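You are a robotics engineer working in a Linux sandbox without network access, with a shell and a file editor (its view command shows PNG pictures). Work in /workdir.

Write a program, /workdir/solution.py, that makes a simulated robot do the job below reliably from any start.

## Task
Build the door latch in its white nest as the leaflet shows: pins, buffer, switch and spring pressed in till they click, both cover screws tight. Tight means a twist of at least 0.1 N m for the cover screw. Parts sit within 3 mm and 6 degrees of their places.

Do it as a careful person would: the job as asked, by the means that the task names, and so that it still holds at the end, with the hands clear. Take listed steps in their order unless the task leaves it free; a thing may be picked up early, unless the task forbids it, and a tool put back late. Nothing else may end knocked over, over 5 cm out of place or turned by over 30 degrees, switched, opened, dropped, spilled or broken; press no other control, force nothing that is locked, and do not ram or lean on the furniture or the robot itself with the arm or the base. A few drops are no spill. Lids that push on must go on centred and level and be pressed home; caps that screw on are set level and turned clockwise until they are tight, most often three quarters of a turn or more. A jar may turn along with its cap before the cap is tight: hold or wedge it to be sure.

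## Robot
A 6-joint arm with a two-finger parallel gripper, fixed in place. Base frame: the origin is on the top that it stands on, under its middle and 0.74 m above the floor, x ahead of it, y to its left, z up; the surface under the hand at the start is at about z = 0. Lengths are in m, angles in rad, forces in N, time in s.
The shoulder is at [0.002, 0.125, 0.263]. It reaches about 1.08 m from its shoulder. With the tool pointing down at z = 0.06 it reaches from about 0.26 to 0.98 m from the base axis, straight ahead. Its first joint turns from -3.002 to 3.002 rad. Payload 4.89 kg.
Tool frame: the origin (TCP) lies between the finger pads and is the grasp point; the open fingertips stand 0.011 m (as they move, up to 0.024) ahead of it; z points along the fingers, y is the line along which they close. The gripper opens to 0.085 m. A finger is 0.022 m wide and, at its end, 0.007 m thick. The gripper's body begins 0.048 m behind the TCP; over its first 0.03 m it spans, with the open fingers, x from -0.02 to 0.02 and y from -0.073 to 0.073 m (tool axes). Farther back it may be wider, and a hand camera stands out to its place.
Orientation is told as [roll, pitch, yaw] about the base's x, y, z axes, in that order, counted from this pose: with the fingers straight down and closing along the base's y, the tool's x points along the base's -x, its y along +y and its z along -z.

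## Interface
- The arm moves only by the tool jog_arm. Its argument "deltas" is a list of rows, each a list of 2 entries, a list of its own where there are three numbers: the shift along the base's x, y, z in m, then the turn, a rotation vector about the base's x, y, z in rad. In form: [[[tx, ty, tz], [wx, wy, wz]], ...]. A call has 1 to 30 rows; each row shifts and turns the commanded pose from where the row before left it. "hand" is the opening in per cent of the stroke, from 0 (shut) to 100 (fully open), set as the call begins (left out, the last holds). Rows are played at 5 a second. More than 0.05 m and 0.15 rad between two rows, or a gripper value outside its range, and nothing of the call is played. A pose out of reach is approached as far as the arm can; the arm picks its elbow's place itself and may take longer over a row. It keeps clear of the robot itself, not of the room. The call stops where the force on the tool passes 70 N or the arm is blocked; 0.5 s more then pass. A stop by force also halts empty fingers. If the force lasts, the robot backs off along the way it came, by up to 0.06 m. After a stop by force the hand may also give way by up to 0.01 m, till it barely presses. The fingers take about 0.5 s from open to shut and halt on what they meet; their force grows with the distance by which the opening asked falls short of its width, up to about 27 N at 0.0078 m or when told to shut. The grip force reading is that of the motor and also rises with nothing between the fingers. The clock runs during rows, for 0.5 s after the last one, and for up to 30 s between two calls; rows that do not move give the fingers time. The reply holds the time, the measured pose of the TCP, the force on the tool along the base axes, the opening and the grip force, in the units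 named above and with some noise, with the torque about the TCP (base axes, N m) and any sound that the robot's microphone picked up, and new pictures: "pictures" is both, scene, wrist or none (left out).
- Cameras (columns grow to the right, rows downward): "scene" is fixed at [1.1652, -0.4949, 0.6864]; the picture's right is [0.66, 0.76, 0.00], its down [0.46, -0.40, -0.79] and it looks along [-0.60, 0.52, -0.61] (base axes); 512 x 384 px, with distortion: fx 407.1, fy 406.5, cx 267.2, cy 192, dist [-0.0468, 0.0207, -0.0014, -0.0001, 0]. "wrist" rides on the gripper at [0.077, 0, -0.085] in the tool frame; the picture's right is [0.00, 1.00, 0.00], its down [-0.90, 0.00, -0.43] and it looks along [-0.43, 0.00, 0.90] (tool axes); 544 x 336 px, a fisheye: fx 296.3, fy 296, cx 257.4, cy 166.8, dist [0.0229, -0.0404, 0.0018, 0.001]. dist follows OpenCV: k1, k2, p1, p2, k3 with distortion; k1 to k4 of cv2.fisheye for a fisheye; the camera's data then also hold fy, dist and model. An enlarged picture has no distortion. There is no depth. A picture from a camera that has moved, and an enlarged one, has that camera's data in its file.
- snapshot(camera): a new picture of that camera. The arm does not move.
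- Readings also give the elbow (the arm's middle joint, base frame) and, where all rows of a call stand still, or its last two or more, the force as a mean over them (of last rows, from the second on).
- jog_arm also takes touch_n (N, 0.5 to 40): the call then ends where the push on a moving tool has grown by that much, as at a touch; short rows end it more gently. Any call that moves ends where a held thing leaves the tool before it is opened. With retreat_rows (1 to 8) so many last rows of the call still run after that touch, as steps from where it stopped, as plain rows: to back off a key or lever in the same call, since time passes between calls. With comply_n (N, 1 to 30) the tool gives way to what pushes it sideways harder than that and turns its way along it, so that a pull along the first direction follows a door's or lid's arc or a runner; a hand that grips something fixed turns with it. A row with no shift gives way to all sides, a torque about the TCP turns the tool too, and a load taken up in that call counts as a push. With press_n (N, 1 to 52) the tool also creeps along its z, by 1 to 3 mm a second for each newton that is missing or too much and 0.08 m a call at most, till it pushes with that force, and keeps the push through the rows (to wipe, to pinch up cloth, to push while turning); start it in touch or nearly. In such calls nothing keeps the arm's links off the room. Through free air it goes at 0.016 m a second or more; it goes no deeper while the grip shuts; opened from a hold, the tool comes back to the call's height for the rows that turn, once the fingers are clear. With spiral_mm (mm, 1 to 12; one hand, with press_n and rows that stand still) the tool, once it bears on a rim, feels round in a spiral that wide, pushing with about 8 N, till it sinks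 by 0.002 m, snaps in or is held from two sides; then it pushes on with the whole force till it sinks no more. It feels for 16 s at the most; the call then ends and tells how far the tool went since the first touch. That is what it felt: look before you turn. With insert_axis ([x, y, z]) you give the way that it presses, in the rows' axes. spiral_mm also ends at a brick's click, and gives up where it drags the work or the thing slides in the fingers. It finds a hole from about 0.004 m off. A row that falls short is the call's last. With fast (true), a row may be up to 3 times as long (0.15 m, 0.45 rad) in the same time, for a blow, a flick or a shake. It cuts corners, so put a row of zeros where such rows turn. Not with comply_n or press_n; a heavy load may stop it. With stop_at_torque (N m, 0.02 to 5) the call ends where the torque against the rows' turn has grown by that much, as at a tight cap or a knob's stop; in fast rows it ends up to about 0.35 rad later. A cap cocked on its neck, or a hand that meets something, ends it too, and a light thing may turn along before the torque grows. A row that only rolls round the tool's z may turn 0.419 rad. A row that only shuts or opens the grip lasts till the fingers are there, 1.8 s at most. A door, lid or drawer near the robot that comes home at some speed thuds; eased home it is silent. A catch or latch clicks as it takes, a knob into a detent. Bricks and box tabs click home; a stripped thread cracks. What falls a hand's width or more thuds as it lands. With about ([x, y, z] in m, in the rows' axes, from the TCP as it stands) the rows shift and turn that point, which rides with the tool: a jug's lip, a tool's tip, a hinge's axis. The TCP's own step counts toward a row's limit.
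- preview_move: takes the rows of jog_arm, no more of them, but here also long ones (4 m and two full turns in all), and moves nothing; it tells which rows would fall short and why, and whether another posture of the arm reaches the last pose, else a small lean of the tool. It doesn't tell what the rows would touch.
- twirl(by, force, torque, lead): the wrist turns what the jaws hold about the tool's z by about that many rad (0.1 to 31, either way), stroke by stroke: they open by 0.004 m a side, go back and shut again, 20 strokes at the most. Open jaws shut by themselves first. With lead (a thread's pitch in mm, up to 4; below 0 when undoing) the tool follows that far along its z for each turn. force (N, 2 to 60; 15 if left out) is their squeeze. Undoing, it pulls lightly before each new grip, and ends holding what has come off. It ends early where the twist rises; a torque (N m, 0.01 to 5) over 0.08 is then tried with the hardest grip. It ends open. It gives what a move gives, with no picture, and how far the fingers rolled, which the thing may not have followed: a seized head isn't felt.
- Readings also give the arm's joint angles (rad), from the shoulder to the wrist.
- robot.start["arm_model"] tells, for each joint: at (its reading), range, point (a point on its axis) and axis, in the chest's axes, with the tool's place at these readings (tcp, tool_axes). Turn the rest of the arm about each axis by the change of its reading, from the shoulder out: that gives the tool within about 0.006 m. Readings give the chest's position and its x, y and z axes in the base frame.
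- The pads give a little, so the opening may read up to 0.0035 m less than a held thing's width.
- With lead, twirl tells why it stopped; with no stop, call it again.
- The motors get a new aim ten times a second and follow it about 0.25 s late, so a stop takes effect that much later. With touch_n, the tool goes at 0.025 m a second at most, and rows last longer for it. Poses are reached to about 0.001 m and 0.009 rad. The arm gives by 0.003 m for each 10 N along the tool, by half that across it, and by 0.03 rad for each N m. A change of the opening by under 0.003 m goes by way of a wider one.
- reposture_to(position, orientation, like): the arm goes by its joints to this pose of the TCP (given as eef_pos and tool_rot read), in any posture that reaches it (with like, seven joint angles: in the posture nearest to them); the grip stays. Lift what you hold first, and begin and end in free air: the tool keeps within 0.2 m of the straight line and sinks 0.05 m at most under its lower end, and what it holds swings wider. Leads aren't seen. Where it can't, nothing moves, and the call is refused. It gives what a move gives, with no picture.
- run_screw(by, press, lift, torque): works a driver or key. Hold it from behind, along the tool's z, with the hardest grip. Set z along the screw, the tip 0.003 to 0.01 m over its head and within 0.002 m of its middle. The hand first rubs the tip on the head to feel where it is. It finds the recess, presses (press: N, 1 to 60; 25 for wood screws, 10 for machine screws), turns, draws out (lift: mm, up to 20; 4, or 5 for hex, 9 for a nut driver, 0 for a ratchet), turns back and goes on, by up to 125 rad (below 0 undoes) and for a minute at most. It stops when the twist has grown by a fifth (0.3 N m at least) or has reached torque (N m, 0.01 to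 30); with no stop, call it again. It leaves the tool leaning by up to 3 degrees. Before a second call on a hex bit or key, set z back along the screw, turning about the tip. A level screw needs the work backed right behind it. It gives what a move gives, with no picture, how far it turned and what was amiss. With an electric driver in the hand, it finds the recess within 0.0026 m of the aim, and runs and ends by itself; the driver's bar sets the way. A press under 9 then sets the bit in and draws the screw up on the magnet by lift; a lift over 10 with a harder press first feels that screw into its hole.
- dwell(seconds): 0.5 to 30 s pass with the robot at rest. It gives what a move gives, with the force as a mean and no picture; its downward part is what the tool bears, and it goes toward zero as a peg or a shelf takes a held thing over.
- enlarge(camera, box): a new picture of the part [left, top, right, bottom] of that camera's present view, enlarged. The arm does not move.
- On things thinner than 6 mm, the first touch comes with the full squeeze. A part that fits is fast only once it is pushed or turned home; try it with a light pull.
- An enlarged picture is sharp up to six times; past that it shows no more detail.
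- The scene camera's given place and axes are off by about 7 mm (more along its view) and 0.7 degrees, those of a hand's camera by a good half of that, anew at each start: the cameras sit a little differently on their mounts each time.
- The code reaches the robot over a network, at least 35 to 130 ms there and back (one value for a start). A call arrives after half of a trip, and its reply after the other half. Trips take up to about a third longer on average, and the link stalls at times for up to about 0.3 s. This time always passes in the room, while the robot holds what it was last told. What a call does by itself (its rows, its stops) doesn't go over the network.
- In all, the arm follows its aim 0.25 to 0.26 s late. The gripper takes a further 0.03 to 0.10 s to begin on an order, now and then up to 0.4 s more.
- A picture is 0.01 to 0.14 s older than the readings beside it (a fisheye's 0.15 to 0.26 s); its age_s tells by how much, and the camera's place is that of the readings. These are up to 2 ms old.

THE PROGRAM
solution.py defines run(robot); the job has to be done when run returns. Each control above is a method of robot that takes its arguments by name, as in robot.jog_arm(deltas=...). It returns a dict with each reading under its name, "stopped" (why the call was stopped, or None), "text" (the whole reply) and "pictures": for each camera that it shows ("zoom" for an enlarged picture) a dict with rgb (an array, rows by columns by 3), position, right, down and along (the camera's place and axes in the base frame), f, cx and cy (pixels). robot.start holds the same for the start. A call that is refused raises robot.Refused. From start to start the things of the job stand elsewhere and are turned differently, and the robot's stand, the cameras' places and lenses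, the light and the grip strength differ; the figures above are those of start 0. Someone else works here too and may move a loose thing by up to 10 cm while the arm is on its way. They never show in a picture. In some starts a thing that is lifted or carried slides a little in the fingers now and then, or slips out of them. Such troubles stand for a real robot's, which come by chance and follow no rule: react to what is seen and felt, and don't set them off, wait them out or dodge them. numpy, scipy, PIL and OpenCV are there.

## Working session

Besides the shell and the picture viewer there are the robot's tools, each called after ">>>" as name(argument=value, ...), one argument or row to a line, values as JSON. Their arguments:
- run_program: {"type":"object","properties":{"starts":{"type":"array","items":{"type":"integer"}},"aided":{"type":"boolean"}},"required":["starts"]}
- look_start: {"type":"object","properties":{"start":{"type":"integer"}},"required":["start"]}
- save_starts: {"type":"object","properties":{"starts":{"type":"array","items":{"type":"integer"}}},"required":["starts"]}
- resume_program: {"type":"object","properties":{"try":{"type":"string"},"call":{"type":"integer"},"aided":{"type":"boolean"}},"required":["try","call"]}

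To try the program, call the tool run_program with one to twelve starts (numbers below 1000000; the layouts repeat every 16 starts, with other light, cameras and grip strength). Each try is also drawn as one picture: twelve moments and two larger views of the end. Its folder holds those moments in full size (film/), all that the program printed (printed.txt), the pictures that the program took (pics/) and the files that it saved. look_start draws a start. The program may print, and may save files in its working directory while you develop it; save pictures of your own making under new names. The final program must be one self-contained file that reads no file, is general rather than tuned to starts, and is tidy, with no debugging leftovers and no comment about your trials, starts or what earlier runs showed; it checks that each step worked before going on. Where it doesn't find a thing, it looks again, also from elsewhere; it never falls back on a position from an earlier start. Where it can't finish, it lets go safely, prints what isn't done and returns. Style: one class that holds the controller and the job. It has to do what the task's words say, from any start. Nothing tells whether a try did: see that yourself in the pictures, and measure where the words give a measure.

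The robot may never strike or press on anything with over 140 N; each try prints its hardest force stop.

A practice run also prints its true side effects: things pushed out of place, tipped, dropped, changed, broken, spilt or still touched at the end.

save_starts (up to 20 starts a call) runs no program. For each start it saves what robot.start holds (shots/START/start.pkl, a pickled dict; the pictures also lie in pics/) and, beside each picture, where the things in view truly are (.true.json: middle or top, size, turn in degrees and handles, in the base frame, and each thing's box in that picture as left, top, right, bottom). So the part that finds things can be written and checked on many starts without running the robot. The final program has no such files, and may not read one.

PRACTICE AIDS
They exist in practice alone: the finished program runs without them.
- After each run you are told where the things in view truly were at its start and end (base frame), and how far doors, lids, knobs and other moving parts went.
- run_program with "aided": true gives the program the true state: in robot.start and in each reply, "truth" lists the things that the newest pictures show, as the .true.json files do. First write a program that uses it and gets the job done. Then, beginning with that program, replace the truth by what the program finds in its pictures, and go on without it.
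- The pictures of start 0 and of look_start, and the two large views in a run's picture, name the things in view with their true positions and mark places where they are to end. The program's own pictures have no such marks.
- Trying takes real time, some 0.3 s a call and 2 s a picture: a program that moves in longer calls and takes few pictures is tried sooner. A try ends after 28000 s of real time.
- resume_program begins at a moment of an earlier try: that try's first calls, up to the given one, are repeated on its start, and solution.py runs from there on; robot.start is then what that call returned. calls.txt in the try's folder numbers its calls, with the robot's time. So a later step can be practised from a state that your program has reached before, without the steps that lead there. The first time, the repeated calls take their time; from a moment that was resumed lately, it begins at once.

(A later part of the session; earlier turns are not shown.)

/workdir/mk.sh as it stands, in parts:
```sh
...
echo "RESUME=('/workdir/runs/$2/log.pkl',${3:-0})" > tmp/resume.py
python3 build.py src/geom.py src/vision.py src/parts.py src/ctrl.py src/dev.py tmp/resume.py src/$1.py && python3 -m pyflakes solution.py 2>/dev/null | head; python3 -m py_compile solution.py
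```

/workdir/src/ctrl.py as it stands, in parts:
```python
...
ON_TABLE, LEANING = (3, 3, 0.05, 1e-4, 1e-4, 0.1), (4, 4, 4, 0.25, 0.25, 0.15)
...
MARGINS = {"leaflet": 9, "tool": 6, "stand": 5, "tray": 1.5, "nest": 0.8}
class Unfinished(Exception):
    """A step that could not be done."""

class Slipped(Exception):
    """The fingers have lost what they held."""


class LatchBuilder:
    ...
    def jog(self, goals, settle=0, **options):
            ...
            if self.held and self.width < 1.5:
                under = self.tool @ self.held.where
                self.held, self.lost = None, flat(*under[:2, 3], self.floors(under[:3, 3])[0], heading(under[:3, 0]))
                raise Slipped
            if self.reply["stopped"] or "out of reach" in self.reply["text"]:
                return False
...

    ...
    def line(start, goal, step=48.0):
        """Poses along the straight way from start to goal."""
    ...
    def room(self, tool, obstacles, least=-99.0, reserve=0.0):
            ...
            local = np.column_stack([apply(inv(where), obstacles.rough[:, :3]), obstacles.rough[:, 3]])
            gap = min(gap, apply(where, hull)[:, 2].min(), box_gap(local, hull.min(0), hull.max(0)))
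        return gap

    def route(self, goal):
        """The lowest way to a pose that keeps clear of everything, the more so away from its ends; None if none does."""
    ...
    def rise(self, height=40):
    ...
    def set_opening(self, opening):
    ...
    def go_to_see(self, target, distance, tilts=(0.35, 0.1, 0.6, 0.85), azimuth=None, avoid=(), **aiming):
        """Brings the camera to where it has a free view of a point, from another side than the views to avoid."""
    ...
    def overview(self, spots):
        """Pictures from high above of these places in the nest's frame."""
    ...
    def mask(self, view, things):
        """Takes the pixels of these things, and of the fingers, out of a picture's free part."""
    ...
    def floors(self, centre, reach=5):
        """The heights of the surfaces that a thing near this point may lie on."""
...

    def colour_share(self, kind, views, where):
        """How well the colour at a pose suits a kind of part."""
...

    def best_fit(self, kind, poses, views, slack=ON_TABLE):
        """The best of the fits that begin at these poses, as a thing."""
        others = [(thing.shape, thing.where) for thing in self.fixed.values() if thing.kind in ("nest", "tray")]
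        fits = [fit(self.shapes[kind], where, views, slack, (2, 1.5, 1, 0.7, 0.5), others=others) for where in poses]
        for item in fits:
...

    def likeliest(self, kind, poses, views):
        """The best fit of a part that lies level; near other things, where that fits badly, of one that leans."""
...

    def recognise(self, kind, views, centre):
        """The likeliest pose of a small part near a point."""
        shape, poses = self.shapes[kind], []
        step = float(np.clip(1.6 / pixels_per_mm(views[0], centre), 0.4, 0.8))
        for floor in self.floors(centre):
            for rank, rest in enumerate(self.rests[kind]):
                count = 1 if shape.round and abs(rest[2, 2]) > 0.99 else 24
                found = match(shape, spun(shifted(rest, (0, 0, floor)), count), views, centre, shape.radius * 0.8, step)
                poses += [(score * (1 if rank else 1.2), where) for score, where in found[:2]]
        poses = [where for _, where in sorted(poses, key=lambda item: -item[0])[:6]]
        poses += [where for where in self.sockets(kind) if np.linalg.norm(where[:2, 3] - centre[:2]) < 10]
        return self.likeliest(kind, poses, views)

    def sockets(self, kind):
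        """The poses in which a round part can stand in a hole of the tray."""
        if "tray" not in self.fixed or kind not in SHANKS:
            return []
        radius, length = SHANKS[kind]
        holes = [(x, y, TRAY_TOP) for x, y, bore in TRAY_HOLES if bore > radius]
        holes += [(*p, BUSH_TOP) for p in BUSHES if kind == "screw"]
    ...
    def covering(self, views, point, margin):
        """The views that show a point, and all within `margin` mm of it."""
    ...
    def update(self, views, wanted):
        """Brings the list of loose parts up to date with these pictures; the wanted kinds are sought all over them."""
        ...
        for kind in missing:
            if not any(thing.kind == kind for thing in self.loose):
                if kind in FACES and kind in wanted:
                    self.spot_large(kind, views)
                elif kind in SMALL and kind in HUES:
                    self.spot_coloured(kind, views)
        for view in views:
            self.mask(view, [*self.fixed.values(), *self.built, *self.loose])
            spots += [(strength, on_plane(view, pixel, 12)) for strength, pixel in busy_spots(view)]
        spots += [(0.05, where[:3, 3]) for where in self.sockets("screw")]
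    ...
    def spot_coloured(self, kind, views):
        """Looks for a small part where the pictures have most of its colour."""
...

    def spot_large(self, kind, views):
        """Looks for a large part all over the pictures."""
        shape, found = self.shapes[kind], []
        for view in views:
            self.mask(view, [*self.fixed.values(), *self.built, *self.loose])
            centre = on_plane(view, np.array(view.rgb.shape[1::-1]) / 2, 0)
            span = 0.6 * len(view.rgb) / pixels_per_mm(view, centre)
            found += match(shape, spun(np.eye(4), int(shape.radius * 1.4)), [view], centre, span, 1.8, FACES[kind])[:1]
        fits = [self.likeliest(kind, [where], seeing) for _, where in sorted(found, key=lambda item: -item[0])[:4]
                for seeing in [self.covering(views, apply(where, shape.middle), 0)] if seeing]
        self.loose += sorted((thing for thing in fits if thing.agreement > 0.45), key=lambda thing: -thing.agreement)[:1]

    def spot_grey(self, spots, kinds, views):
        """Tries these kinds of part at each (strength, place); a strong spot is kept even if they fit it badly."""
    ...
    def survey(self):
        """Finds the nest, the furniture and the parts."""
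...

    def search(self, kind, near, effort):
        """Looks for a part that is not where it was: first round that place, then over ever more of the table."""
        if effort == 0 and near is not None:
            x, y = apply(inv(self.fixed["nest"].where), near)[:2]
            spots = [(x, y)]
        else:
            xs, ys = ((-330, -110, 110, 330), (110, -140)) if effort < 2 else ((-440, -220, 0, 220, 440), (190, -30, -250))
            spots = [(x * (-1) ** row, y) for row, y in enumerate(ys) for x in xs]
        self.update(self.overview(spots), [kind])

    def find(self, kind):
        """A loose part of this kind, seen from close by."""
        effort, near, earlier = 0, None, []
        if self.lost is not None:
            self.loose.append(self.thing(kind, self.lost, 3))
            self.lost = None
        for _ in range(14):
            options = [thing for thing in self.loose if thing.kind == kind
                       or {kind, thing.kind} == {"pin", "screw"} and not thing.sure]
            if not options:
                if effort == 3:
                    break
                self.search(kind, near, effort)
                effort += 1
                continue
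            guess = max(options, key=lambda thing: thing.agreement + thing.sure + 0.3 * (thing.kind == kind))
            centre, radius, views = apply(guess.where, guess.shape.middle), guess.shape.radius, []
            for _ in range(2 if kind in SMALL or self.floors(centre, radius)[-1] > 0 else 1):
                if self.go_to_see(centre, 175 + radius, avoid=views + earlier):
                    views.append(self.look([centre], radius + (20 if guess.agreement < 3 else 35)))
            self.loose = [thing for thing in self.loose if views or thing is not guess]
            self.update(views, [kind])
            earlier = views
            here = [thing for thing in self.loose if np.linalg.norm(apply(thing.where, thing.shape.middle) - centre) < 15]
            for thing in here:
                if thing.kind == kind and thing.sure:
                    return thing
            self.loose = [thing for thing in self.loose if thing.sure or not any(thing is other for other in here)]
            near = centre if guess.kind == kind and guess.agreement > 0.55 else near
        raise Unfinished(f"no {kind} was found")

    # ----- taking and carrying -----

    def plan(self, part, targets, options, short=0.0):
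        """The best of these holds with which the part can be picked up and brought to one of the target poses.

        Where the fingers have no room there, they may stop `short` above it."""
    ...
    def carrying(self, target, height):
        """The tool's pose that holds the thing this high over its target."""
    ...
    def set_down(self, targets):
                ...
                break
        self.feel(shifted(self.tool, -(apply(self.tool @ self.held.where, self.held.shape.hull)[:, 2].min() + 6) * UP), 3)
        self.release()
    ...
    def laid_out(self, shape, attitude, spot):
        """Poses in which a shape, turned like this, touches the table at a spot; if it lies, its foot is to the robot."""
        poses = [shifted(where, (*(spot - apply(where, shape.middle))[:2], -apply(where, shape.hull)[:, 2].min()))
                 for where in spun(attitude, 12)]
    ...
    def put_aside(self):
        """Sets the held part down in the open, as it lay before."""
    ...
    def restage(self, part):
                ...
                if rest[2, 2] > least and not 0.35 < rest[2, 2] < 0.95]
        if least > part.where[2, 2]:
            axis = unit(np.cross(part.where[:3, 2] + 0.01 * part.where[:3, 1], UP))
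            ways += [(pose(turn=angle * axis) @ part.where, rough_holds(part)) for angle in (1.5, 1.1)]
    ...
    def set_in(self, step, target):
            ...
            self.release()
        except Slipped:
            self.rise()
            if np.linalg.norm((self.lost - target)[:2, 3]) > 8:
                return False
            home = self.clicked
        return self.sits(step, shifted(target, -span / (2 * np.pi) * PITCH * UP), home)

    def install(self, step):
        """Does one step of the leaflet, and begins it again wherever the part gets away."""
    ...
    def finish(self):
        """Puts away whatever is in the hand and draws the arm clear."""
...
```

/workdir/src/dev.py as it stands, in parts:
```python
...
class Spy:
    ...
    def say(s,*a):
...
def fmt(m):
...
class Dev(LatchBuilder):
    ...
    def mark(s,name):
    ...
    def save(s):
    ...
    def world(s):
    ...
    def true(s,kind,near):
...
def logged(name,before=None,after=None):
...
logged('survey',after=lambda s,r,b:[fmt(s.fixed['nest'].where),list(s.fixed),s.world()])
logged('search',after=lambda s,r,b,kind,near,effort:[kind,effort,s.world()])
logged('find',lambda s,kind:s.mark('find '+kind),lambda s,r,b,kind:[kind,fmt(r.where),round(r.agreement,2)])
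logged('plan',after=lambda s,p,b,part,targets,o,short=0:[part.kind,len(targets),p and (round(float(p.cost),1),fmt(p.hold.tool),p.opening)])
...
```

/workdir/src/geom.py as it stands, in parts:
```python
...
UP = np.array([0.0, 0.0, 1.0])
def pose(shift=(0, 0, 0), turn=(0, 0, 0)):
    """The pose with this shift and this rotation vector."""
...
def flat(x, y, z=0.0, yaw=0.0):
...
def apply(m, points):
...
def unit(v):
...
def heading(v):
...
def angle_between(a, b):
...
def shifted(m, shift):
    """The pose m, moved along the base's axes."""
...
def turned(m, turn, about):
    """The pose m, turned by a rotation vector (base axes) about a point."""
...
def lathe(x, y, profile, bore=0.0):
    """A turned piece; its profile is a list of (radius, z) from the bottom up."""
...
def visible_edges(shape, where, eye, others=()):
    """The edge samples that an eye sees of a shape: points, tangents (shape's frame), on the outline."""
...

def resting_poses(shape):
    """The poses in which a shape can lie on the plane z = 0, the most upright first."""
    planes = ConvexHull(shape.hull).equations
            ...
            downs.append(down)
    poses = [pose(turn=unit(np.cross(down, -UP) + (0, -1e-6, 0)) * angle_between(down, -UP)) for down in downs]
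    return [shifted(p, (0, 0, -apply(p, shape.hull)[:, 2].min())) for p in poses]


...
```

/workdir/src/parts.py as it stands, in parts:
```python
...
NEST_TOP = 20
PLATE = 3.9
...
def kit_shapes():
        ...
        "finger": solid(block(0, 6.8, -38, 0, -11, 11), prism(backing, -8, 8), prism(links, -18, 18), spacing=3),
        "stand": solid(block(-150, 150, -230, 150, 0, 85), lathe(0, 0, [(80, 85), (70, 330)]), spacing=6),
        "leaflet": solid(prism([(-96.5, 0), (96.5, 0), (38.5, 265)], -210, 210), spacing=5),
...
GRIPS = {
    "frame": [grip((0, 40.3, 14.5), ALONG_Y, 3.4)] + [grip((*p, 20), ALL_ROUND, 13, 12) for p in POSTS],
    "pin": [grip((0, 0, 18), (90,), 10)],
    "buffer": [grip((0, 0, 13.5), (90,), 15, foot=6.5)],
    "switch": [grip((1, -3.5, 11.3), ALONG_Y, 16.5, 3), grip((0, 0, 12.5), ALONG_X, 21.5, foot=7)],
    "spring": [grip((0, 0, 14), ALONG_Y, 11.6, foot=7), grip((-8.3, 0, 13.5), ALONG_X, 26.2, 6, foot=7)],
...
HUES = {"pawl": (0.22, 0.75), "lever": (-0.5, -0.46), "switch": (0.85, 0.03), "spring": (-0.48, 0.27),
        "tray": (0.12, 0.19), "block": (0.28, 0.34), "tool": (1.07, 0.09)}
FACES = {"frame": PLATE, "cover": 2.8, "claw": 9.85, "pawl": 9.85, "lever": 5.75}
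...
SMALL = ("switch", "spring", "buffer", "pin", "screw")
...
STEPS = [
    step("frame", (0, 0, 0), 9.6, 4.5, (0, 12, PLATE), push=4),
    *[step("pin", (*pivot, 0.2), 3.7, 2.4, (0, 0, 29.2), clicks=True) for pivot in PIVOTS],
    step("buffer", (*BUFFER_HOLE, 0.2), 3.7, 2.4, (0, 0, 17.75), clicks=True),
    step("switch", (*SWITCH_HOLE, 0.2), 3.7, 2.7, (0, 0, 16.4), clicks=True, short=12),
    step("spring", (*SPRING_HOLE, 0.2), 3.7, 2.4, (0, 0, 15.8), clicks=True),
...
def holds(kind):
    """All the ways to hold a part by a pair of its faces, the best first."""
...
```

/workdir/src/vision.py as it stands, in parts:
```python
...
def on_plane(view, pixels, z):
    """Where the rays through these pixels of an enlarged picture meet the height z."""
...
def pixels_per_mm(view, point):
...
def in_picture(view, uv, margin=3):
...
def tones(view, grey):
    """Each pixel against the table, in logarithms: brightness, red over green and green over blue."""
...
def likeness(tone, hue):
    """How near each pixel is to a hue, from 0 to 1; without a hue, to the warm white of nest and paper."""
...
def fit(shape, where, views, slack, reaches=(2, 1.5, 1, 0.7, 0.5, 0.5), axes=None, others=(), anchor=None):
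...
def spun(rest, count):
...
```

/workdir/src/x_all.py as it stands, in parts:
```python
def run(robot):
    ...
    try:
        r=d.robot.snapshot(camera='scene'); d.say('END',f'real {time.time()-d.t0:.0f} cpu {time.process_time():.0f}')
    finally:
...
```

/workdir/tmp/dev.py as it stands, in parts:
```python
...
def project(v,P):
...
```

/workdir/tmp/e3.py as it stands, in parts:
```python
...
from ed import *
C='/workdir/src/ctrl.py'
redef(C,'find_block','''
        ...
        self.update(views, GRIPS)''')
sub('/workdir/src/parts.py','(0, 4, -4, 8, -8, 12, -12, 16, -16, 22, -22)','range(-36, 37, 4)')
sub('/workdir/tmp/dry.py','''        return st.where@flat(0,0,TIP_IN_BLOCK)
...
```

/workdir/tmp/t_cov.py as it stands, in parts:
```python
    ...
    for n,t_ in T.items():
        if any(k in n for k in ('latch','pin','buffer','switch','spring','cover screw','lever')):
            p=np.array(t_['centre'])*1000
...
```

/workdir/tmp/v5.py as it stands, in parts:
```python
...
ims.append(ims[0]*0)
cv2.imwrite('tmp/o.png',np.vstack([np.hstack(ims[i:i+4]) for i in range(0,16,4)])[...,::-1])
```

```bash
cd /workdir; export OMP_NUM_THREADS=1 OPENBLAS_NUM_THREADS=1; cp -r src tmp/src_bak5; cat tmp/ed.py; python3 - <<'E'
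import sys; sys.path.insert(0,'tmp')
from ed import *
sub('src/parts.py','lathe(0, 0, [(80, 85), (70, 330)])','lathe(60, 0, [(76, 85), (60, 330)])')
sub('src/geom.py','''    poses = [pose(turn=unit(np.cross(down, -UP) + (0, -1e-6, 0)) * angle_between(down, -UP)) for down in downs]
    return [shifted(p, (0, 0, -apply(p, shape.hull)[:, 2].min())) for p in poses]
''','''    return [lying(shape, down) for down in downs]


def tumbled_poses(shape, count=44):
    """Poses of a shape on the plane z = 0 that lean evenly in all ways."""
    heights, sides = np.linspace(-1, 1, count), np.arange(count) * np.pi * (3 - np.sqrt(5))
    return [lying(shape, np.r_[np.sqrt(1 - z * z) * np.array([np.cos(a), np.sin(a)]), z]) for z, a in zip(heights, sides)]
''','''def resting_poses(shape):
''','''def lowest(shape, where):
    return apply(where, shape.hull)[:, 2].min()


def lying(shape, down):
    """The pose in which a shape touches the plane z = 0 with this direction of its own pointing down."""
    where = pose(turn=unit(np.cross(down, -UP) + (0, -1e-6, 0)) * angle_between(down, -UP))
    return shifted(where, -lowest(shape, where) * UP)


def resting_poses(shape):
''')
P='src/ctrl.py'
sub(P,'''class Slipped(Exception):
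    """The fingers have lost what they held."""
''','''class Slipped(Exception):
    """The fingers have lost what they held, above the place given."""
''','''                under = self.tool @ self.held.where
                self.held, self.lost = None, flat(*under[:2, 3], self.floors(under[:3, 3])[0], heading(under[:3, 0]))
                raise Slipped
''','''                under, self.held = (self.tool @ self.held.where)[:3, 3] * (1, 1, 0), None
                raise Slipped(under)
''','''    def colour_share(self''','''    def shown_at(self, view, pixel):
        """About where a small thing at this pixel is."""
        return on_plane(view, pixel, 10 + self.floors(on_plane(view, pixel, 25))[0])

    def colour_share(self''','''        others = [(thing.shape, thing.where) for thing in self.fixed.values() if thing.kind in ("nest", "tray")]
        fits = [fit(''','''        near = [thing for thing in self.fixed.values() if thing.kind in ("nest", "tray")] + self.built
        others = [(thing.shape, thing.where) for thing in near]
        fits = [fit(''','on_plane(view, pixel, 12)) for strength','self.shown_at(view, pixel)) for strength')
redef(P,'likeliest','''    def at_all_heights(self, kind, where, view):
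        """The poses that look like this one from a camera, from the table up to the top of what is near."""
        shape = self.shapes[kind]
        middle = apply(where, shape.middle)
        top, ray = self.floors(middle, shape.radius + 5)[-1], view.cam[:3, 3] - middle
        return [shifted(where, (height - lowest(shape, where)) * ray / ray[2]) for height in np.arange(0, 1.3 * top + 1, 5)]

    def likeliest(self, kind, poses, views):
        """The best fit of a part that lies level; near other things, where that fits badly, of one that leans."""
        thing = self.best_fit(kind, poses, views)
        raised = self.at_all_heights(kind, thing.where, views[0])
        if thing.agreement < 0.7 and len(raised) > 1 and len(views) > 1:
            leaning = self.best_fit(kind, raised + poses, views, LEANING)
            thing = leaning if leaning.agreement > thing.agreement + 0.1 else thing
        return thing

    def matches(self, kind, rests, views, centre):
        """Poses near a point in which a part that lies in one of these ways suits the pictures, the best first."""
        shape, poses = self.shapes[kind], []
        step = max(float(np.clip(1.6 / pixels_per_mm(views[0], centre), 0.4, 0.8)), shape.radius / 28)
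        for rest in rests:
            count = 1 if shape.round and abs(rest[2, 2]) > 0.99 else max(24, int(shape.radius))
            found = match(shape, spun(rest, count), views, centre, shape.radius * 0.8, step)
            poses += [(score * (1.2 if rest[2, 2] > 0.97 else 1), where) for score, where in found[:2]]
        return [where for _, where in sorted(poses, key=lambda item: -item[0])]
''')
redef(P,'recognise','''    def recognise(self, kind, views, centre):
        """The likeliest pose of a part near a point."""
        rests = [shifted(rest, floor * UP) for floor in self.floors(centre) for rest in self.rests[kind]]
        sockets = [where for where in self.sockets(kind) if np.linalg.norm(where[:2, 3] - centre[:2]) < 10]
        return self.likeliest(kind, self.matches(kind, rests, views, centre)[:6] + sockets, views)

    def reconsider(self, thing, views):
        """A part that fits badly, or its better fit in some other way in which it may have come to lean."""
        centre = apply(thing.where, thing.shape.middle)
        rests = [shifted(rest, self.floors(centre)[0] * UP) for rest in tumbled_poses(thing.shape)]
        found = [thing]
        for view in views[:2]:
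            rough = [fit(thing.shape, where, [view], LEANING, (3, 2, 1.5, 1))
                     for where in self.matches(thing.kind, rests, [view], centre)[:14]]
            poses = [where for item in sorted(rough, key=lambda item: -item.evidence)[:3]
                     for where in self.at_all_heights(thing.kind, item.where, view)]
            found.append(self.best_fit(thing.kind, poses, views, LEANING))
        return max(found, key=lambda item: item.agreement + 0.06 * (item is thing))
''')
sub(P,'''                elif kind in SMALL and kind in HUES:
                    self.spot_coloured(kind, views)
''','''            if not any(thing.kind == kind for thing in self.loose):
                if kind in HUES and (kind in SMALL or kind in wanted):
                    self.spot_coloured(kind, views)
''')
E
grep -n "def update" -A34 src/ctrl.py
```

```text
def sub(path,*pairs):
    s=open(path).read()
    for a,b in zip(pairs[::2],pairs[1::2]):
        assert s.count(a)==1,(s.count(a),a)
        s=s.replace(a,b)
    open(path,'w').write(s)
def redef(path,name,text):
    import re
    s=open(path).read()
    m=re.search(r'^( *)def '+name+r'\(.*?\n(?=\n+(?:\1(?:def |@|# -)|[A-Za-z#@]))',s+'\n\nX',re.S|re.M)
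    assert m,name
    s=s[:m.start()]+text.strip('\n')+('\n' if text.strip() else '')+s[m.end()+(0 if text.strip() else 1):]
    open(path,'w').write(s)
503:    def update(self, views, wanted):
504-        """Brings the list of loose parts up to date with these pictures; the wanted kinds are sought all over them."""
505-        for view in views:
506-            view.tone = tones(view, self.grey)
507-            self.mask(view, [thing for thing in self.fixed.values() if thing.kind not in ("nest", "tray")])
508-            view.open = view.free
509-        spots, kept = [], []
510-        for thing in self.loose:
511-            middle = apply(thing.where, thing.shape.middle)
512-            seeing = self.covering(views, middle, 0.6 * thing.shape.radius)
513-            if not seeing:
514-                kept.append(thing)
515-            elif thing.kind in SHANKS:
516-                spots.append((0.059, middle))
517-            elif thing.kind in FACES:
518-                kept += [t for t in [self.likeliest(thing.kind, [thing.where], seeing)] if t.agreement > 0.5]
519-        self.loose = kept
520-        missing = [step.kind for step in STEPS[len(self.built):]]
521-        for kind in missing:
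522-            if not any(thing.kind == kind for thing in self.loose):
523-                if kind in FACES and kind in wanted:
524-                    self.spot_large(kind, views)
525-            if not any(thing.kind == kind for thing in self.loose):
526-                if kind in HUES and (kind in SMALL or kind in wanted):
527-                    self.spot_coloured(kind, views)
528-        for view in views:
529-            self.mask(view, [*self.fixed.values(), *self.built, *self.loose])
530-            spots += [(strength, self.shown_at(view, pixel)) for strength, pixel in busy_spots(view)]
531-        spots += [(0.05, where[:3, 3]) for where in self.sockets("screw")]
532-        thorough = any(kind in wanted for kind in SHANKS)
533-        self.spot_grey([spot for spot in spots if thorough or spot[0] > 0.055], [k for k in SHANKS if k in missing], views)
534-
535-    def spot_coloured(self, kind, views):
536-        """Looks for a small part where the pictures have most of its colour."""
537-        spots = []
```

```bash
cd /workdir; export OMP_NUM_THREADS=1 OPENBLAS_NUM_THREADS=1; cat > tmp/v7.py <<'E'
import sys; sys.path.insert(0,'/workdir/tmp')
from dry import *
for l,run in RUNS.items():
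    L=rl(run); m=sorted(L['marks'])[0]
    try: b,L=restore(run,m)
    except Exception as e: print(run,e); continue
    V=getviews(b,L,0,m); out=[]
    for t in b.loose:
        if t.kind in('claw','cover','buffer'):
            c=apply(t.where,t.shape.middle); S=[v for v in V if in_picture(v,project(v,c),30)]
            q=[np.percentile(v.tone[...,0][silhouette(v,t.shape,t.where,0)],(25,50,75)) for v in S]
            if q: out.append(f'{t.kind} {np.round(np.max(q,0),2)}')
    print(run,*out)
E
python3 tmp/v7.py
```

```text
Traceback (most recent call last):
  File "/workdir/tmp/v7.py", line 4, in <module>
    L=rl(run); m=sorted(L['marks'])[0]
                 ~~~~~~~~~~~~~~~~~~^^^
IndexError: list index out of range
```

```bash
cd /workdir; export OMP_NUM_THREADS=1 OPENBLAS_NUM_THREADS=1; sed -i "s/L=rl(run); m=sorted(L\['marks'\])\[0\]/L=rl(run); m=(sorted(L['marks']) or [0])[0]/" tmp/v7.py; python3 tmp/v7.py; cat tmp/st.py
```

```text
034_start0 0
035_start1 cover [-0.34 -0.27 -0.24] claw [-0.82 -0.66 -0.58] buffer [-1.13 -0.82 -0.79]
034_start3 0
036_start20 claw [-0.8  -0.54 -0.47] cover [-0.17 -0.09 -0.01] buffer [-1.2  -0.95 -0.89]
035_start5 cover [-0.42 -0.32 -0.28] claw [-0.77 -0.7  -0.65] buffer [-1.14 -1.02 -1.  ]
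034_start6 0
036_start23 claw [-0.72 -0.56 -0.52] cover [-0.46 -0.41 -0.33] buffer [-1.15 -0.91 -0.76]
036_start24 claw [-1.1  -0.88 -0.81] cover [-0.36 -0.28 -0.26] buffer [-1.17 -1.05 -1.  ]
036_start25 claw [-0.62 -0.42 -0.38] cover [-0.22 -0.16 -0.15] buffer [-1.21 -0.94 -0.91]
035_start10 cover [-0.32 -0.24 -0.22] claw [-0.73 -0.51 -0.44] buffer [-1.19 -1.02 -0.86]
036_start27 claw [-0.5  -0.35 -0.33] cover [-0.42 -0.37 -0.31] buffer [-1.06 -0.83 -0.68]
034_start12 0
036_start29 claw [-0.62 -0.54 -0.5 ] cover [-0.37 -0.23 -0.21] buffer [-1.23 -0.9  -0.88]
036_start30 claw [-0.68 -0.61 -0.56] cover [-0.38 -0.33 -0.27] buffer [-1.01 -0.85 -0.84]
036_start31 claw [-0.85 -0.59 -0.56] cover [-0.32 -0.26 -0.23] buffer [-1.2  -0.99 -0.97]
from dv import *
import ctrl
from ctrl import *
class Fake:
    def __init__(s,start): s.start=start
def restore(name,n=None):
    L=rl(name); b=LatchBuilder(Fake(L['start']))
    S=L['state'] if n is None else L['marks'][n]
    for k,v in pickle.loads(S['all']).items(): setattr(b,k,v)
    for t in [*b.fixed.values(),*b.loose,*b.built]+([b.held] if b.held else []): t.shape=b.shapes[t.kind]
    return b,L
```

```bash
cd /workdir; export OMP_NUM_THREADS=1 OPENBLAS_NUM_THREADS=1; python3 - <<'E'
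import sys; sys.path.insert(0,'tmp')
from ed import *
P='src/ctrl.py'
sub(P,'''            if not any(thing.kind == kind for thing in self.loose):
                if kind in FACES and kind in wanted:
                    self.spot_large(kind, views)
            if not any(thing.kind == kind for thing in self.loose):
                if kind in HUES and (kind in SMALL or kind in wanted):
                    self.spot_coloured(kind, views)
        for view in views:
            self.mask(view, [*self.fixed.values(), *self.built, *self.loose])
            spots += [(strength, self.shown_at(view, pixel)) for strength, pixel in busy_spots(view)]
''','''            for spot, kinds in ((self.spot_large, FACES), (self.spot_coloured, (*HUES, "claw"))):
                if kind in kinds and (kind in wanted or kind in SMALL) and all(thing.kind != kind for thing in self.loose):
                    self.mask(views, [*self.fixed.values(), *self.built, *self.loose])
                    spot(kind, views)
        self.mask(views, [*self.fixed.values(), *self.built, *self.loose])
        spots += [(strength, self.shown_at(view, pixel)) for view in views for strength, pixel in busy_spots(view)]
''','''        for view in views:
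            view.tone = tones(view, self.grey)
            self.mask(view, [thing for thing in self.fixed.values() if thing.kind not in ("nest", "tray")])
            view.open = view.free
''','''        self.mask(views, [thing for thing in self.fixed.values() if thing.kind not in ("nest", "tray")])
        for view in views:
            view.tone, view.open = tones(view, self.grey), view.free
''')
redef(P,'mask','''    def mask(self, views, things):
        """Takes the pixels of these things, and of the fingers, out of the pictures' free parts."""
        for view in views:
            taken = [silhouette(view, shape, where, 3) for shape, where in view.screens]
            for thing in things:
                if thing.kind in ("nest", "tray") or thing.kind == "frame" and any(thing is t for t in self.built):
                    taken.append(drawn_edges(view, thing.shape, thing.where, 3.5))
                else:
                    taken.append(silhouette(view, thing.shape, thing.where, 3 + MARGINS.get(thing.kind, 0)))
            view.free = 1 - np.any(taken, 0).astype(np.float32)
''')
redef(P,'spot_coloured','''    def spot_coloured(self, kind, views):
        """Looks for a part where the pictures have most of its colour, which for the claw is black."""
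        spots, radius = [], self.shapes[kind].radius
        for view in views:
            scale = pixels_per_mm(view, on_plane(view, np.array(view.rgb.shape[1::-1]) / 2, 0))
            colour = (likeness(view.tone, HUES[kind]) * view.open if kind in HUES
                      else np.interp(view.tone[..., 0], (-0.8, -0.3), (1, 0)) * view.free)
            fine, coarse = (cv2.GaussianBlur(colour.astype(np.float32), (0, 0), share * radius * scale) for share in (0.2, 0.8))
            _, peak, _, pixel = cv2.minMaxLoc(fine - coarse)
            if peak > 0.16:
                spots.append((peak, self.shown_at(view, pixel)))
        for _, centre in sorted(spots, key=lambda spot: -spot[0])[:3]:
            seeing = self.covering(views, centre, 5)
            thing = seeing and self.recognise(kind, seeing, centre)
            if thing and thing.agreement > 0.3:
                self.loose.append(thing)
                return
''')
redef(P,'spot_large','''    def spot_large(self, kind, views):
        """Looks for a large part, right side up, all over the pictures: on the table and at the height of the frame."""
        shape, found = self.shapes[kind], []
        for view, floor in itertools.product(views, (0, NEST_TOP + PLATE) if self.built else (0,)):
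            centre = on_plane(view, np.array(view.rgb.shape[1::-1]) / 2, floor)
            span = 0.6 * len(view.rgb) / pixels_per_mm(view, centre)
            poses = spun(flat(0, 0, floor), int(shape.radius * 1.4))
            score, where = match(shape, poses, [view], centre, span, 1.8, floor + FACES[kind])[0]
            found += [(score, where)] * (floor < self.floors(apply(where, shape.middle), shape.radius)[-1] + 12)
        fits = [self.likeliest(kind, [where], seeing) for _, where in sorted(found, key=lambda item: -item[0])[:4]
                for seeing in [self.covering(views, apply(where, shape.middle), 0)] if seeing]
        self.loose += sorted((thing for thing in fits if thing.agreement > 0.45), key=lambda thing: -thing.agreement)[:1]
''')
redef(P,'search','''    def search(self, kind, near, effort):
        """Looks for a part that has gone: round the place where it was, on the nest, then ever farther over the table."""
        views = []
        if effort < 2:
            centre = apply(self.fixed["nest"].where, (0, 0, NEST_TOP)) if effort else near
            for distance, margin in ((260, 100), (260, 100)) if effort else ((440, 160), (290, 115)):
                if self.go_to_see(centre, distance, (0.2, 0.05, 0.4, 0.65), avoid=views, rise=0.15):
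                    views.append(self.look([centre], margin))
        else:
            xs, ys = ((-330, -110, 110, 330), (110, -140)) if effort < 4 else ((-440, -220, 0, 220, 440), (190, -30, -250))
            views = self.overview([(x * (-1) ** row, y) for row, y in enumerate(ys) for x in xs])
        self.update(views, [kind])
''')
redef(P,'find','''    def find(self, kind):
        """A loose part of this kind, seen from close by."""
        effort, near, earlier = 0, None, []
        if self.lost is not None:
            self.loose.append(self.thing(kind, self.lost, 3))
            self.lost = None
        for _ in range(16):
            options = [thing for thing in self.loose if thing.kind == kind
                       or {kind, thing.kind} == {"pin", "screw"} and not thing.sure]
            if not options:
                effort = max(effort, near is None)
                if effort == 5:
                    break
                self.search(kind, near, effort)
                effort += 1
                continue
            guess = max(options, key=lambda thing: thing.agreement + thing.sure + 0.3 * (thing.kind == kind))
            centre, radius, views = apply(guess.where, guess.shape.middle), guess.shape.radius, []
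            plain = kind in FACES and 0.65 < guess.agreement <= 1 and self.floors(centre, radius)[-1] == 0
            for _ in range(1 if plain else 2):
                if self.go_to_see(centre, 175 + radius, avoid=views + earlier):
                    views.append(self.look([centre], radius + (20 if guess.agreement < 3 else 35)))
            self.loose = [thing for thing in self.loose if views or thing is not guess]
            self.update(views, [kind])
            earlier = views
            here = [thing for thing in self.loose
                    if np.linalg.norm((apply(thing.where, thing.shape.middle) - centre)[:2]) < 15]
            for thing in here:
                if thing.kind == kind and thing.agreement < 0.68 and not thing.shape.round:
                    vars(thing).update(vars(self.reconsider(thing, views)))
                if thing.kind == kind and thing.sure:
                    return thing
            self.loose = [thing for thing in self.loose if thing.sure or not any(thing is other for other in here)]
            near = centre if guess.kind == kind and (near is None or guess.agreement > 0.55) else near
        raise Unfinished(f"no {kind} was found")
''')
sub(P,'''        except Slipped:
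            self.rise()
            if np.linalg.norm((self.lost - target)[:2, 3]) > 8:
                return False
            home = self.clicked
''','''        except Slipped as slip:
            if np.linalg.norm((slip.args[0] - target[:3, 3])[:2]) > 8:
                raise
            self.rise()
            home, self.lost = self.clicked, target
''','''            except Slipped:
                self.rise()
        raise Unfinished(f"the {step.kind} would not go in")''','''            except Slipped as slip:
                self.rise()
                self.search(step.kind, slip.args[0], 0)
        raise Unfinished(f"the {step.kind} would not go in")''',
'apply(where, hull)[:, 2].min(), box_gap','lowest(self.held.shape, where), box_gap',
'-(apply(self.tool @ self.held.where, self.held.shape.hull)[:, 2].min() + 6) * UP','-(lowest(self.held.shape, self.tool @ self.held.where) + 6) * UP',
'-apply(where, shape.hull)[:, 2].min()))','-lowest(shape, where)))',
'''        if least > part.where[2, 2]:
''','''        if part.kind in FACES and part.where[2, 2] < -0.7:
            axes = [part.where[:3, :3] @ (np.cos(angle), np.sin(angle), 0) * (1, 1, 0)
                    for grip in GRIPS[part.kind] if grip.foot for angle in grip.angles]
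            ways = [(pose(turn=angle * unit(axis)) @ part.where, holds(part.kind)) for angle in (2, 1.8) for axis in axes] + ways
        if least > part.where[2, 2]:
''')
sub('src/dev.py','''except Slipped:
            s.say(name,'SLIPPED',fmt(s.lost),fmt(s.tool)); raise''','''except Slipped as e:
            s.say(name,'SLIPPED',e.args[0].round(),fmt(s.tool)); raise''',
"logged('find',","logged('reconsider',after=lambda s,r,b,thing,views:[thing.kind,len(views),round(thing.agreement,2),'->',round(r.agreement,2),fmt(r.where)])\nlogged('find',",
"logged('search',after=lambda s,r,b,kind,near,effort:[kind,effort,s.world()])","logged('search',lambda s,*a:s.mark('search'),after=lambda s,r,b,kind,near,effort:[kind,effort,s.world()])",
"[kind,fmt(r.where),round(r.agreement,2)])","[kind,fmt(r.where),round(r.agreement,2),f't{np.degrees(angle_between(r.where[:3,2],UP)):.0f}',s.true(kind,r.where[:3,3])])")
E
cat > src/x_drop.py <<'E'
def run(robot):
    d=Dev(robot)
    rng=np.random.default_rng(int(robot.start['eef_pos'][0]*1e5)%9973+int(np.sum(robot.start['pictures']['scene']['rgb'][::50,::50])))
    todo=set()
    lower=Dev.lower
    def dropping(s,step,target):
        k=len(s.built)
        if k not in todo:
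            todo.add(k)
            path=s.route(s.carrying(target,step.entry+14))
            if path:
                i=int(rng.integers(1,len(path)+1)) if rng.random()<0.75 else max(len(path)-int(rng.integers(2,5)),1)
                s.jog(path[:i],settle=2)
                ax=np.r_[rng.normal(0,0.12,2),0]
                g=shifted(turned(s.tool,ax,(s.tool@s.held.where)[:3,3]),(0,0,rng.uniform(2,15)))
                s.jog(s.line(s.tool,g),settle=2)
                w=s.tool@s.held.where; s.say('DROP',step.kind,fmt(w))
                s.held=None; s.set_opening(s.width+12); s.set_opening(0)
                raise Slipped(w[:3,3]*(1,1,0)+np.r_[rng.normal(0,25,2),0])
        return lower(s,step,target)
    def set_in(s,step,target):
        return Dev_set_in(s,step,target)
    Dev_set_in=Dev.set_in
    Dev.lower=dropping
    try:
        d.survey()
        for step in STEPS:
            try: d.install(step)
            except Unfinished as e:
                print('FAILED',step.kind,e)
                if d.held: d.put_aside()
                d.lost=None
                d.overview([(-200,0),(200,0)])
                name={'screw':'cover screw'}.get(step.kind,step.kind)
                for t in [t for t in d.spy.truth or [] if t['name'].endswith(step.kind)]:
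                    d.say('TRUE',t); c=np.array(t['centre'])*1000; V=[]
                    for _ in range(2):
                        if d.go_to_see(c,175+d.shapes[step.kind].radius,avoid=V): V.append(d.look([c],d.shapes[step.kind].radius+20))
                d.built.append(d.thing(step.kind,d.fixed['nest'].where@flat(0,0,NEST_TOP)@step.seat))
                if step.kind=='frame': break
        d.finish()
    except Exception:
        d.say(traceback.format_exc()); print(traceback.format_exc()[-600:])
    try:
        r=d.robot.snapshot(camera='scene'); d.say('END',f'real {time.time()-d.t0:.0f} cpu {time.process_time():.0f}')
    finally:
        d.save()
E
./mk.sh x_drop; python3 tmp/lint.py
cat > tmp/v8.py <<'E'
import sys,time; sys.path.insert(0,'/workdir/tmp')
from dry import *
b,L=restore('036_start25',218); b.lost=None
print([v['n'] for v in L['views'] if 218<v['n']<262])
V=getviews(b,L,229,232); t0=time.time(); b.update(V,['spring']); print(world(b),time.time()-t0)
t=[t for t in b.loose if t.kind=='spring'][0]; r=b.reconsider(t,V); print(r.agreement,r.where.round(2),time.time()-t0)
for run in ('036_start25','036_start27','036_start23','036_start20','035_start10'):
    L=rl(run); m=min(L['marks']); b,L=restore(run,m); print(run,world(b)); V=getviews(b,L,0,m)[:9]; b.loose=[]; t0=time.time(); b.update(V,GRIPS); print('   ',world(b),round(time.time()-t0))
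E
python3 tmp/v8.py
```

```text
undefined []
self.? set()
unused ['build', '__getattr__']
long [1514, 1628, 1751, 1910, 1917, 1920, 1940, 1945, 1947, 1953, 1968, 1974, 1975, 1976, 1979, 1985, 1988, 2008, 2043]
[220, 222, 224, 226, 228, 230, 232, 235, 237, 239, 241, 243, 245, 247, 249, 251, 253, 255, 257, 259, 261]
claw:0.63@159,219 pawl:0.76@352,197 lever:0.87@448,442 cover:0.78@361,300 screw:0.81!@659,369 screw:0.71!@758,145 spring:0.62!@482,177(t22) 1.7259135246276855
0.6215449283111322 [[ -0.55   0.8   -0.24 481.63]
 [ -0.83  -0.48   0.28 176.97]
 [  0.11   0.36   0.93   0.69]
 [  0.     0.     0.     1.  ]] 8.752509355545044
036_start25 frame:0.95@487,103 switch:0.78@521,398 spring:0.71@608,263(t90) claw:0.63@159,219 pawl:0.76@352,197 lever:0.87@448,442 cover:0.78@361,300 pin:0.70@571,179 pin:0.57@759,145 buffer:0.91@604,216 pin:0.74@692,42 pin:0.61@658,370Traceback (most recent call last):
  File "/workdir/tmp/v8.py", line 8, in <module>
    L=rl(run); m=min(L['marks']); b,L=restore(run,m); print(run,world(b)); V=getviews(b,L,0,m)[:9]; b.loose=[]; t0=time.time(); b.update(V,GRIPS); print('   ',world(b),round(time.time()-t0))
                                                                                                                                ~~~~~~~~^^^^^^^^^
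  File "/workdir/src/ctrl.py", line 525, in update
    spot(kind, views)
    ~~~~^^^^^^^^^^^^^
  File "/workdir/src/ctrl.py", line 558, in spot_large
    found += [(score, where)] * (floor < self.floors(apply(where, shape.middle), shape.radius)[-1] + 12)
             ~~~~~~~~~~~~~~~~~^~~~~~~~~~~~~~~~~~~~~~~~~~~~~~~~~~~~~~~~~~~~~~~~~~~~~~~~~~~~~~~~~~~~~~~~~~
TypeError: can't multiply sequence by non-int of type 'numpy.bool'
```

```bash
cd /workdir; export OMP_NUM_THREADS=1 OPENBLAS_NUM_THREADS=1; python3 - <<'E'
import sys; sys.path.insert(0,'tmp')
from ed import *
sub('src/ctrl.py','''            found += [(score, where)] * (floor < self.floors(apply(where, shape.middle), shape.radius)[-1] + 12)
''','''            if floor < self.floors(apply(where, shape.middle), shape.radius)[-1] + 12:
                found.append((score, where))
''')
E
cat >> tmp/rep.py <<'E'
def overlay(v,items,c=None,r=None):
    """items: (shape,where,colour); crop of r mm round c"""
    k=3; im=v.rgb
    if c is not None:
        u=project(v,np.array(c,float)); R=max(int(r*pixels_per_mm(v,np.array(c,float))),10); k=500/(2*R)
        M=np.array([[k,0,250-k*u[0]],[0,k,250-k*u[1]]]); im=cv2.warpAffine(im,M,(500,500),flags=cv2.INTER_CUBIC)
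    else:
        k=500/len(im); M=np.array([[k,0,0],[0,k,0]]); im=cv2.warpAffine(im,M,(500,500),flags=cv2.INTER_AREA)
    im=np.clip((im/255.)**0.75*255,0,255).astype(np.uint8)
    for sh,w,col in items:
        for u in project(v,apply(w,visible_edges(sh,w,v.cam[:3,3])[0]))@M[:,:2].T+M[:,2]: cv2.circle(im,(int(u[0]),int(u[1])),1,col,-1)
    return im
E
cat > tmp/v9.py <<'E'
import sys,time; sys.path.insert(0,'/workdir/tmp')
from dry import *
b,L=restore('036_start25',218); b.lost=None
V=getviews(b,L,229,232); b.update(V,['spring'])
print([t for t in L['views'][[v['n'] for v in L['views']].index(232)]['truth'] if 'spring' in t['name']])
t=[t for t in b.loose if t.kind=='spring'][0]; c=apply(t.where,t.shape.middle)
ims=[overlay(v,[],c,20) for v in V]+[overlay(v,[(t.shape,t.where,(255,0,0))],c,20) for v in V]
for ang in (-43,43,-35,35,-50,50):
    w=turned(t.where,t.where[:3,0]*np.radians(ang-np.degrees(np.arcsin(t.where[2,1]))),c)
    f=b.best_fit('spring',[w],V,LEANING); print(ang,round(f.agreement,2),round(f.evidence,1),f.where[2].round(2),lowest(f.shape,f.where))
    if ang==43: ims+=[overlay(v,[(t.shape,f.where,(255,255,0))],c,20) for v in V]
show(ims,'tmp/o.png',2,500)
E
python3 tmp/v9.py; python3 tmp/v8.py | tail -10
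```

```text
[{'name': 'pawl spring', 'centre': [0.482, 0.188, 0.007], 'size': [0.027, 0.012, 0.016], 'yaw': -129.0, 'tilt': 43, 'foot_top_z': [-0.003, 0.017]}]
-43 0.56 13.2 [ 0.06 -0.86  0.51  2.84] -1.311438839324837
43 0.76 37.5 [0.03 0.7  0.72 0.09] -1.7262574615306585
-35 0.58 17.1 [ 0.05 -0.57  0.82 -0.63] -1.7050610378383053
35 0.71 31.9 [ 0.05  0.64  0.77 -0.26] -1.8711302383765536
-50 0.56 13.6 [ 0.06 -0.87  0.49  2.79] -1.491029084232129
50 0.76 38.5 [0.03 0.73 0.68 0.58] -1.548585346601052
036_start25 frame:0.95@487,103 switch:0.78@521,398 spring:0.71@608,263(t90) claw:0.63@159,219 pawl:0.76@352,197 lever:0.87@448,442 cover:0.78@361,300 pin:0.70@571,179 pin:0.57@759,145 buffer:0.91@604,216 pin:0.74@692,42 pin:0.61@658,370
    frame:0.95@487,103 switch:0.78@521,398 spring:0.71@608,263(t90) claw:0.63@159,219 pawl:0.76@352,197 lever:0.87@448,442 cover:0.78@361,300 pin:0.70@571,179 pin:0.58@759,145 buffer:0.90@604,216 pin:0.73@692,42 pin:0.62@658,370 55
036_start27 frame:0.91@472,-794 switch:0.76@154,-356 spring:0.76@110,-574(t12) claw:0.79@335,-753 pawl:0.86@337,-846 lever:0.90@171,-740 cover:0.73@117,-681 buffer:0.88@292,-529 pin:0.34@200,-517(t98) pin:0.79@248,-369 pin:0.75@463,-663 screw:0.43@147,-549
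    frame:0.91@472,-794 switch:0.77@155,-356 spring:0.76@110,-574(t12) claw:0.79@335,-753 pawl:0.86@337,-846 lever:0.90@171,-740 cover:0.73@117,-681 buffer:0.88@292,-529 pin:0.31@198,-518(t98) pin:0.79@248,-369 pin:0.76@463,-663 screw:0.51@145,-548(t180) screw:0.58!@237,-691(t171) 39
036_start23 frame:0.88@341,18 switch:0.81@524,7 spring:0.74@726,107(t12) claw:0.80@323,252 pawl:0.87@591,231 lever:0.86@430,147 cover:0.84@715,219 pin:0.82@667,-29 pin:0.67@808,203 buffer:0.87@751,-45 pin:0.45@970,112 pin:0.46@975,158
    frame:0.88@341,18 switch:0.80@524,7 spring:0.74@726,107(t12) claw:0.80@323,252 pawl:0.87@591,231 lever:0.86@430,147 cover:0.84@715,219 pin:0.82@667,-29 pin:0.69@808,203 buffer:0.82@751,-45 screw:0.54@971,109 pin:0.49@975,157 63
036_start20 frame:0.92@518,-95 switch:0.76@630,200 spring:0.78@719,-105(t12) claw:0.84@229,-88 pawl:0.82@437,39 lever:0.84@394,136 cover:0.77@323,39 pin:0.59@865,121 buffer:0.91@783,94 pin:0.79@616,-102 pin:0.49@741,106 screw:0.57@946,56
    frame:0.92@518,-95 switch:0.76@630,200 spring:0.78@719,-105(t12) claw:0.84@229,-88 pawl:0.82@437,39 lever:0.84@394,136 cover:0.77@323,39 pin:0.59@865,121 buffer:0.91@783,94 pin:0.79@616,-102 pin:0.50@742,106 screw:0.57@946,56 62
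035_start10 frame:0.81@109,398 cover:0.85@126,700 claw:0.89@-105,486 pawl:0.89@20,533 lever:0.81@199,224 switch:0.73@299,541 spring:0.66@268,483(t12) pin:0.69@62,635 pin:0.47@442,621 pin:0.68@259,704 buffer:0.72@432,802(t90) screw:0.75@369,712
    frame:0.81@109,398 switch:0.71@299,541 spring:0.60!@268,483(t12) claw:0.89@-105,486 pawl:0.89@20,533 lever:0.81@199,224 cover:0.85@126,700 pin:0.70@62,636 screw:0.56@441,619 pin:0.66@259,704 buffer:0.72@432,802(t90) screw:0.78@369,712 screw:0.55!@118,575(t180) screw:0.54!@157,614(t180) 56
```

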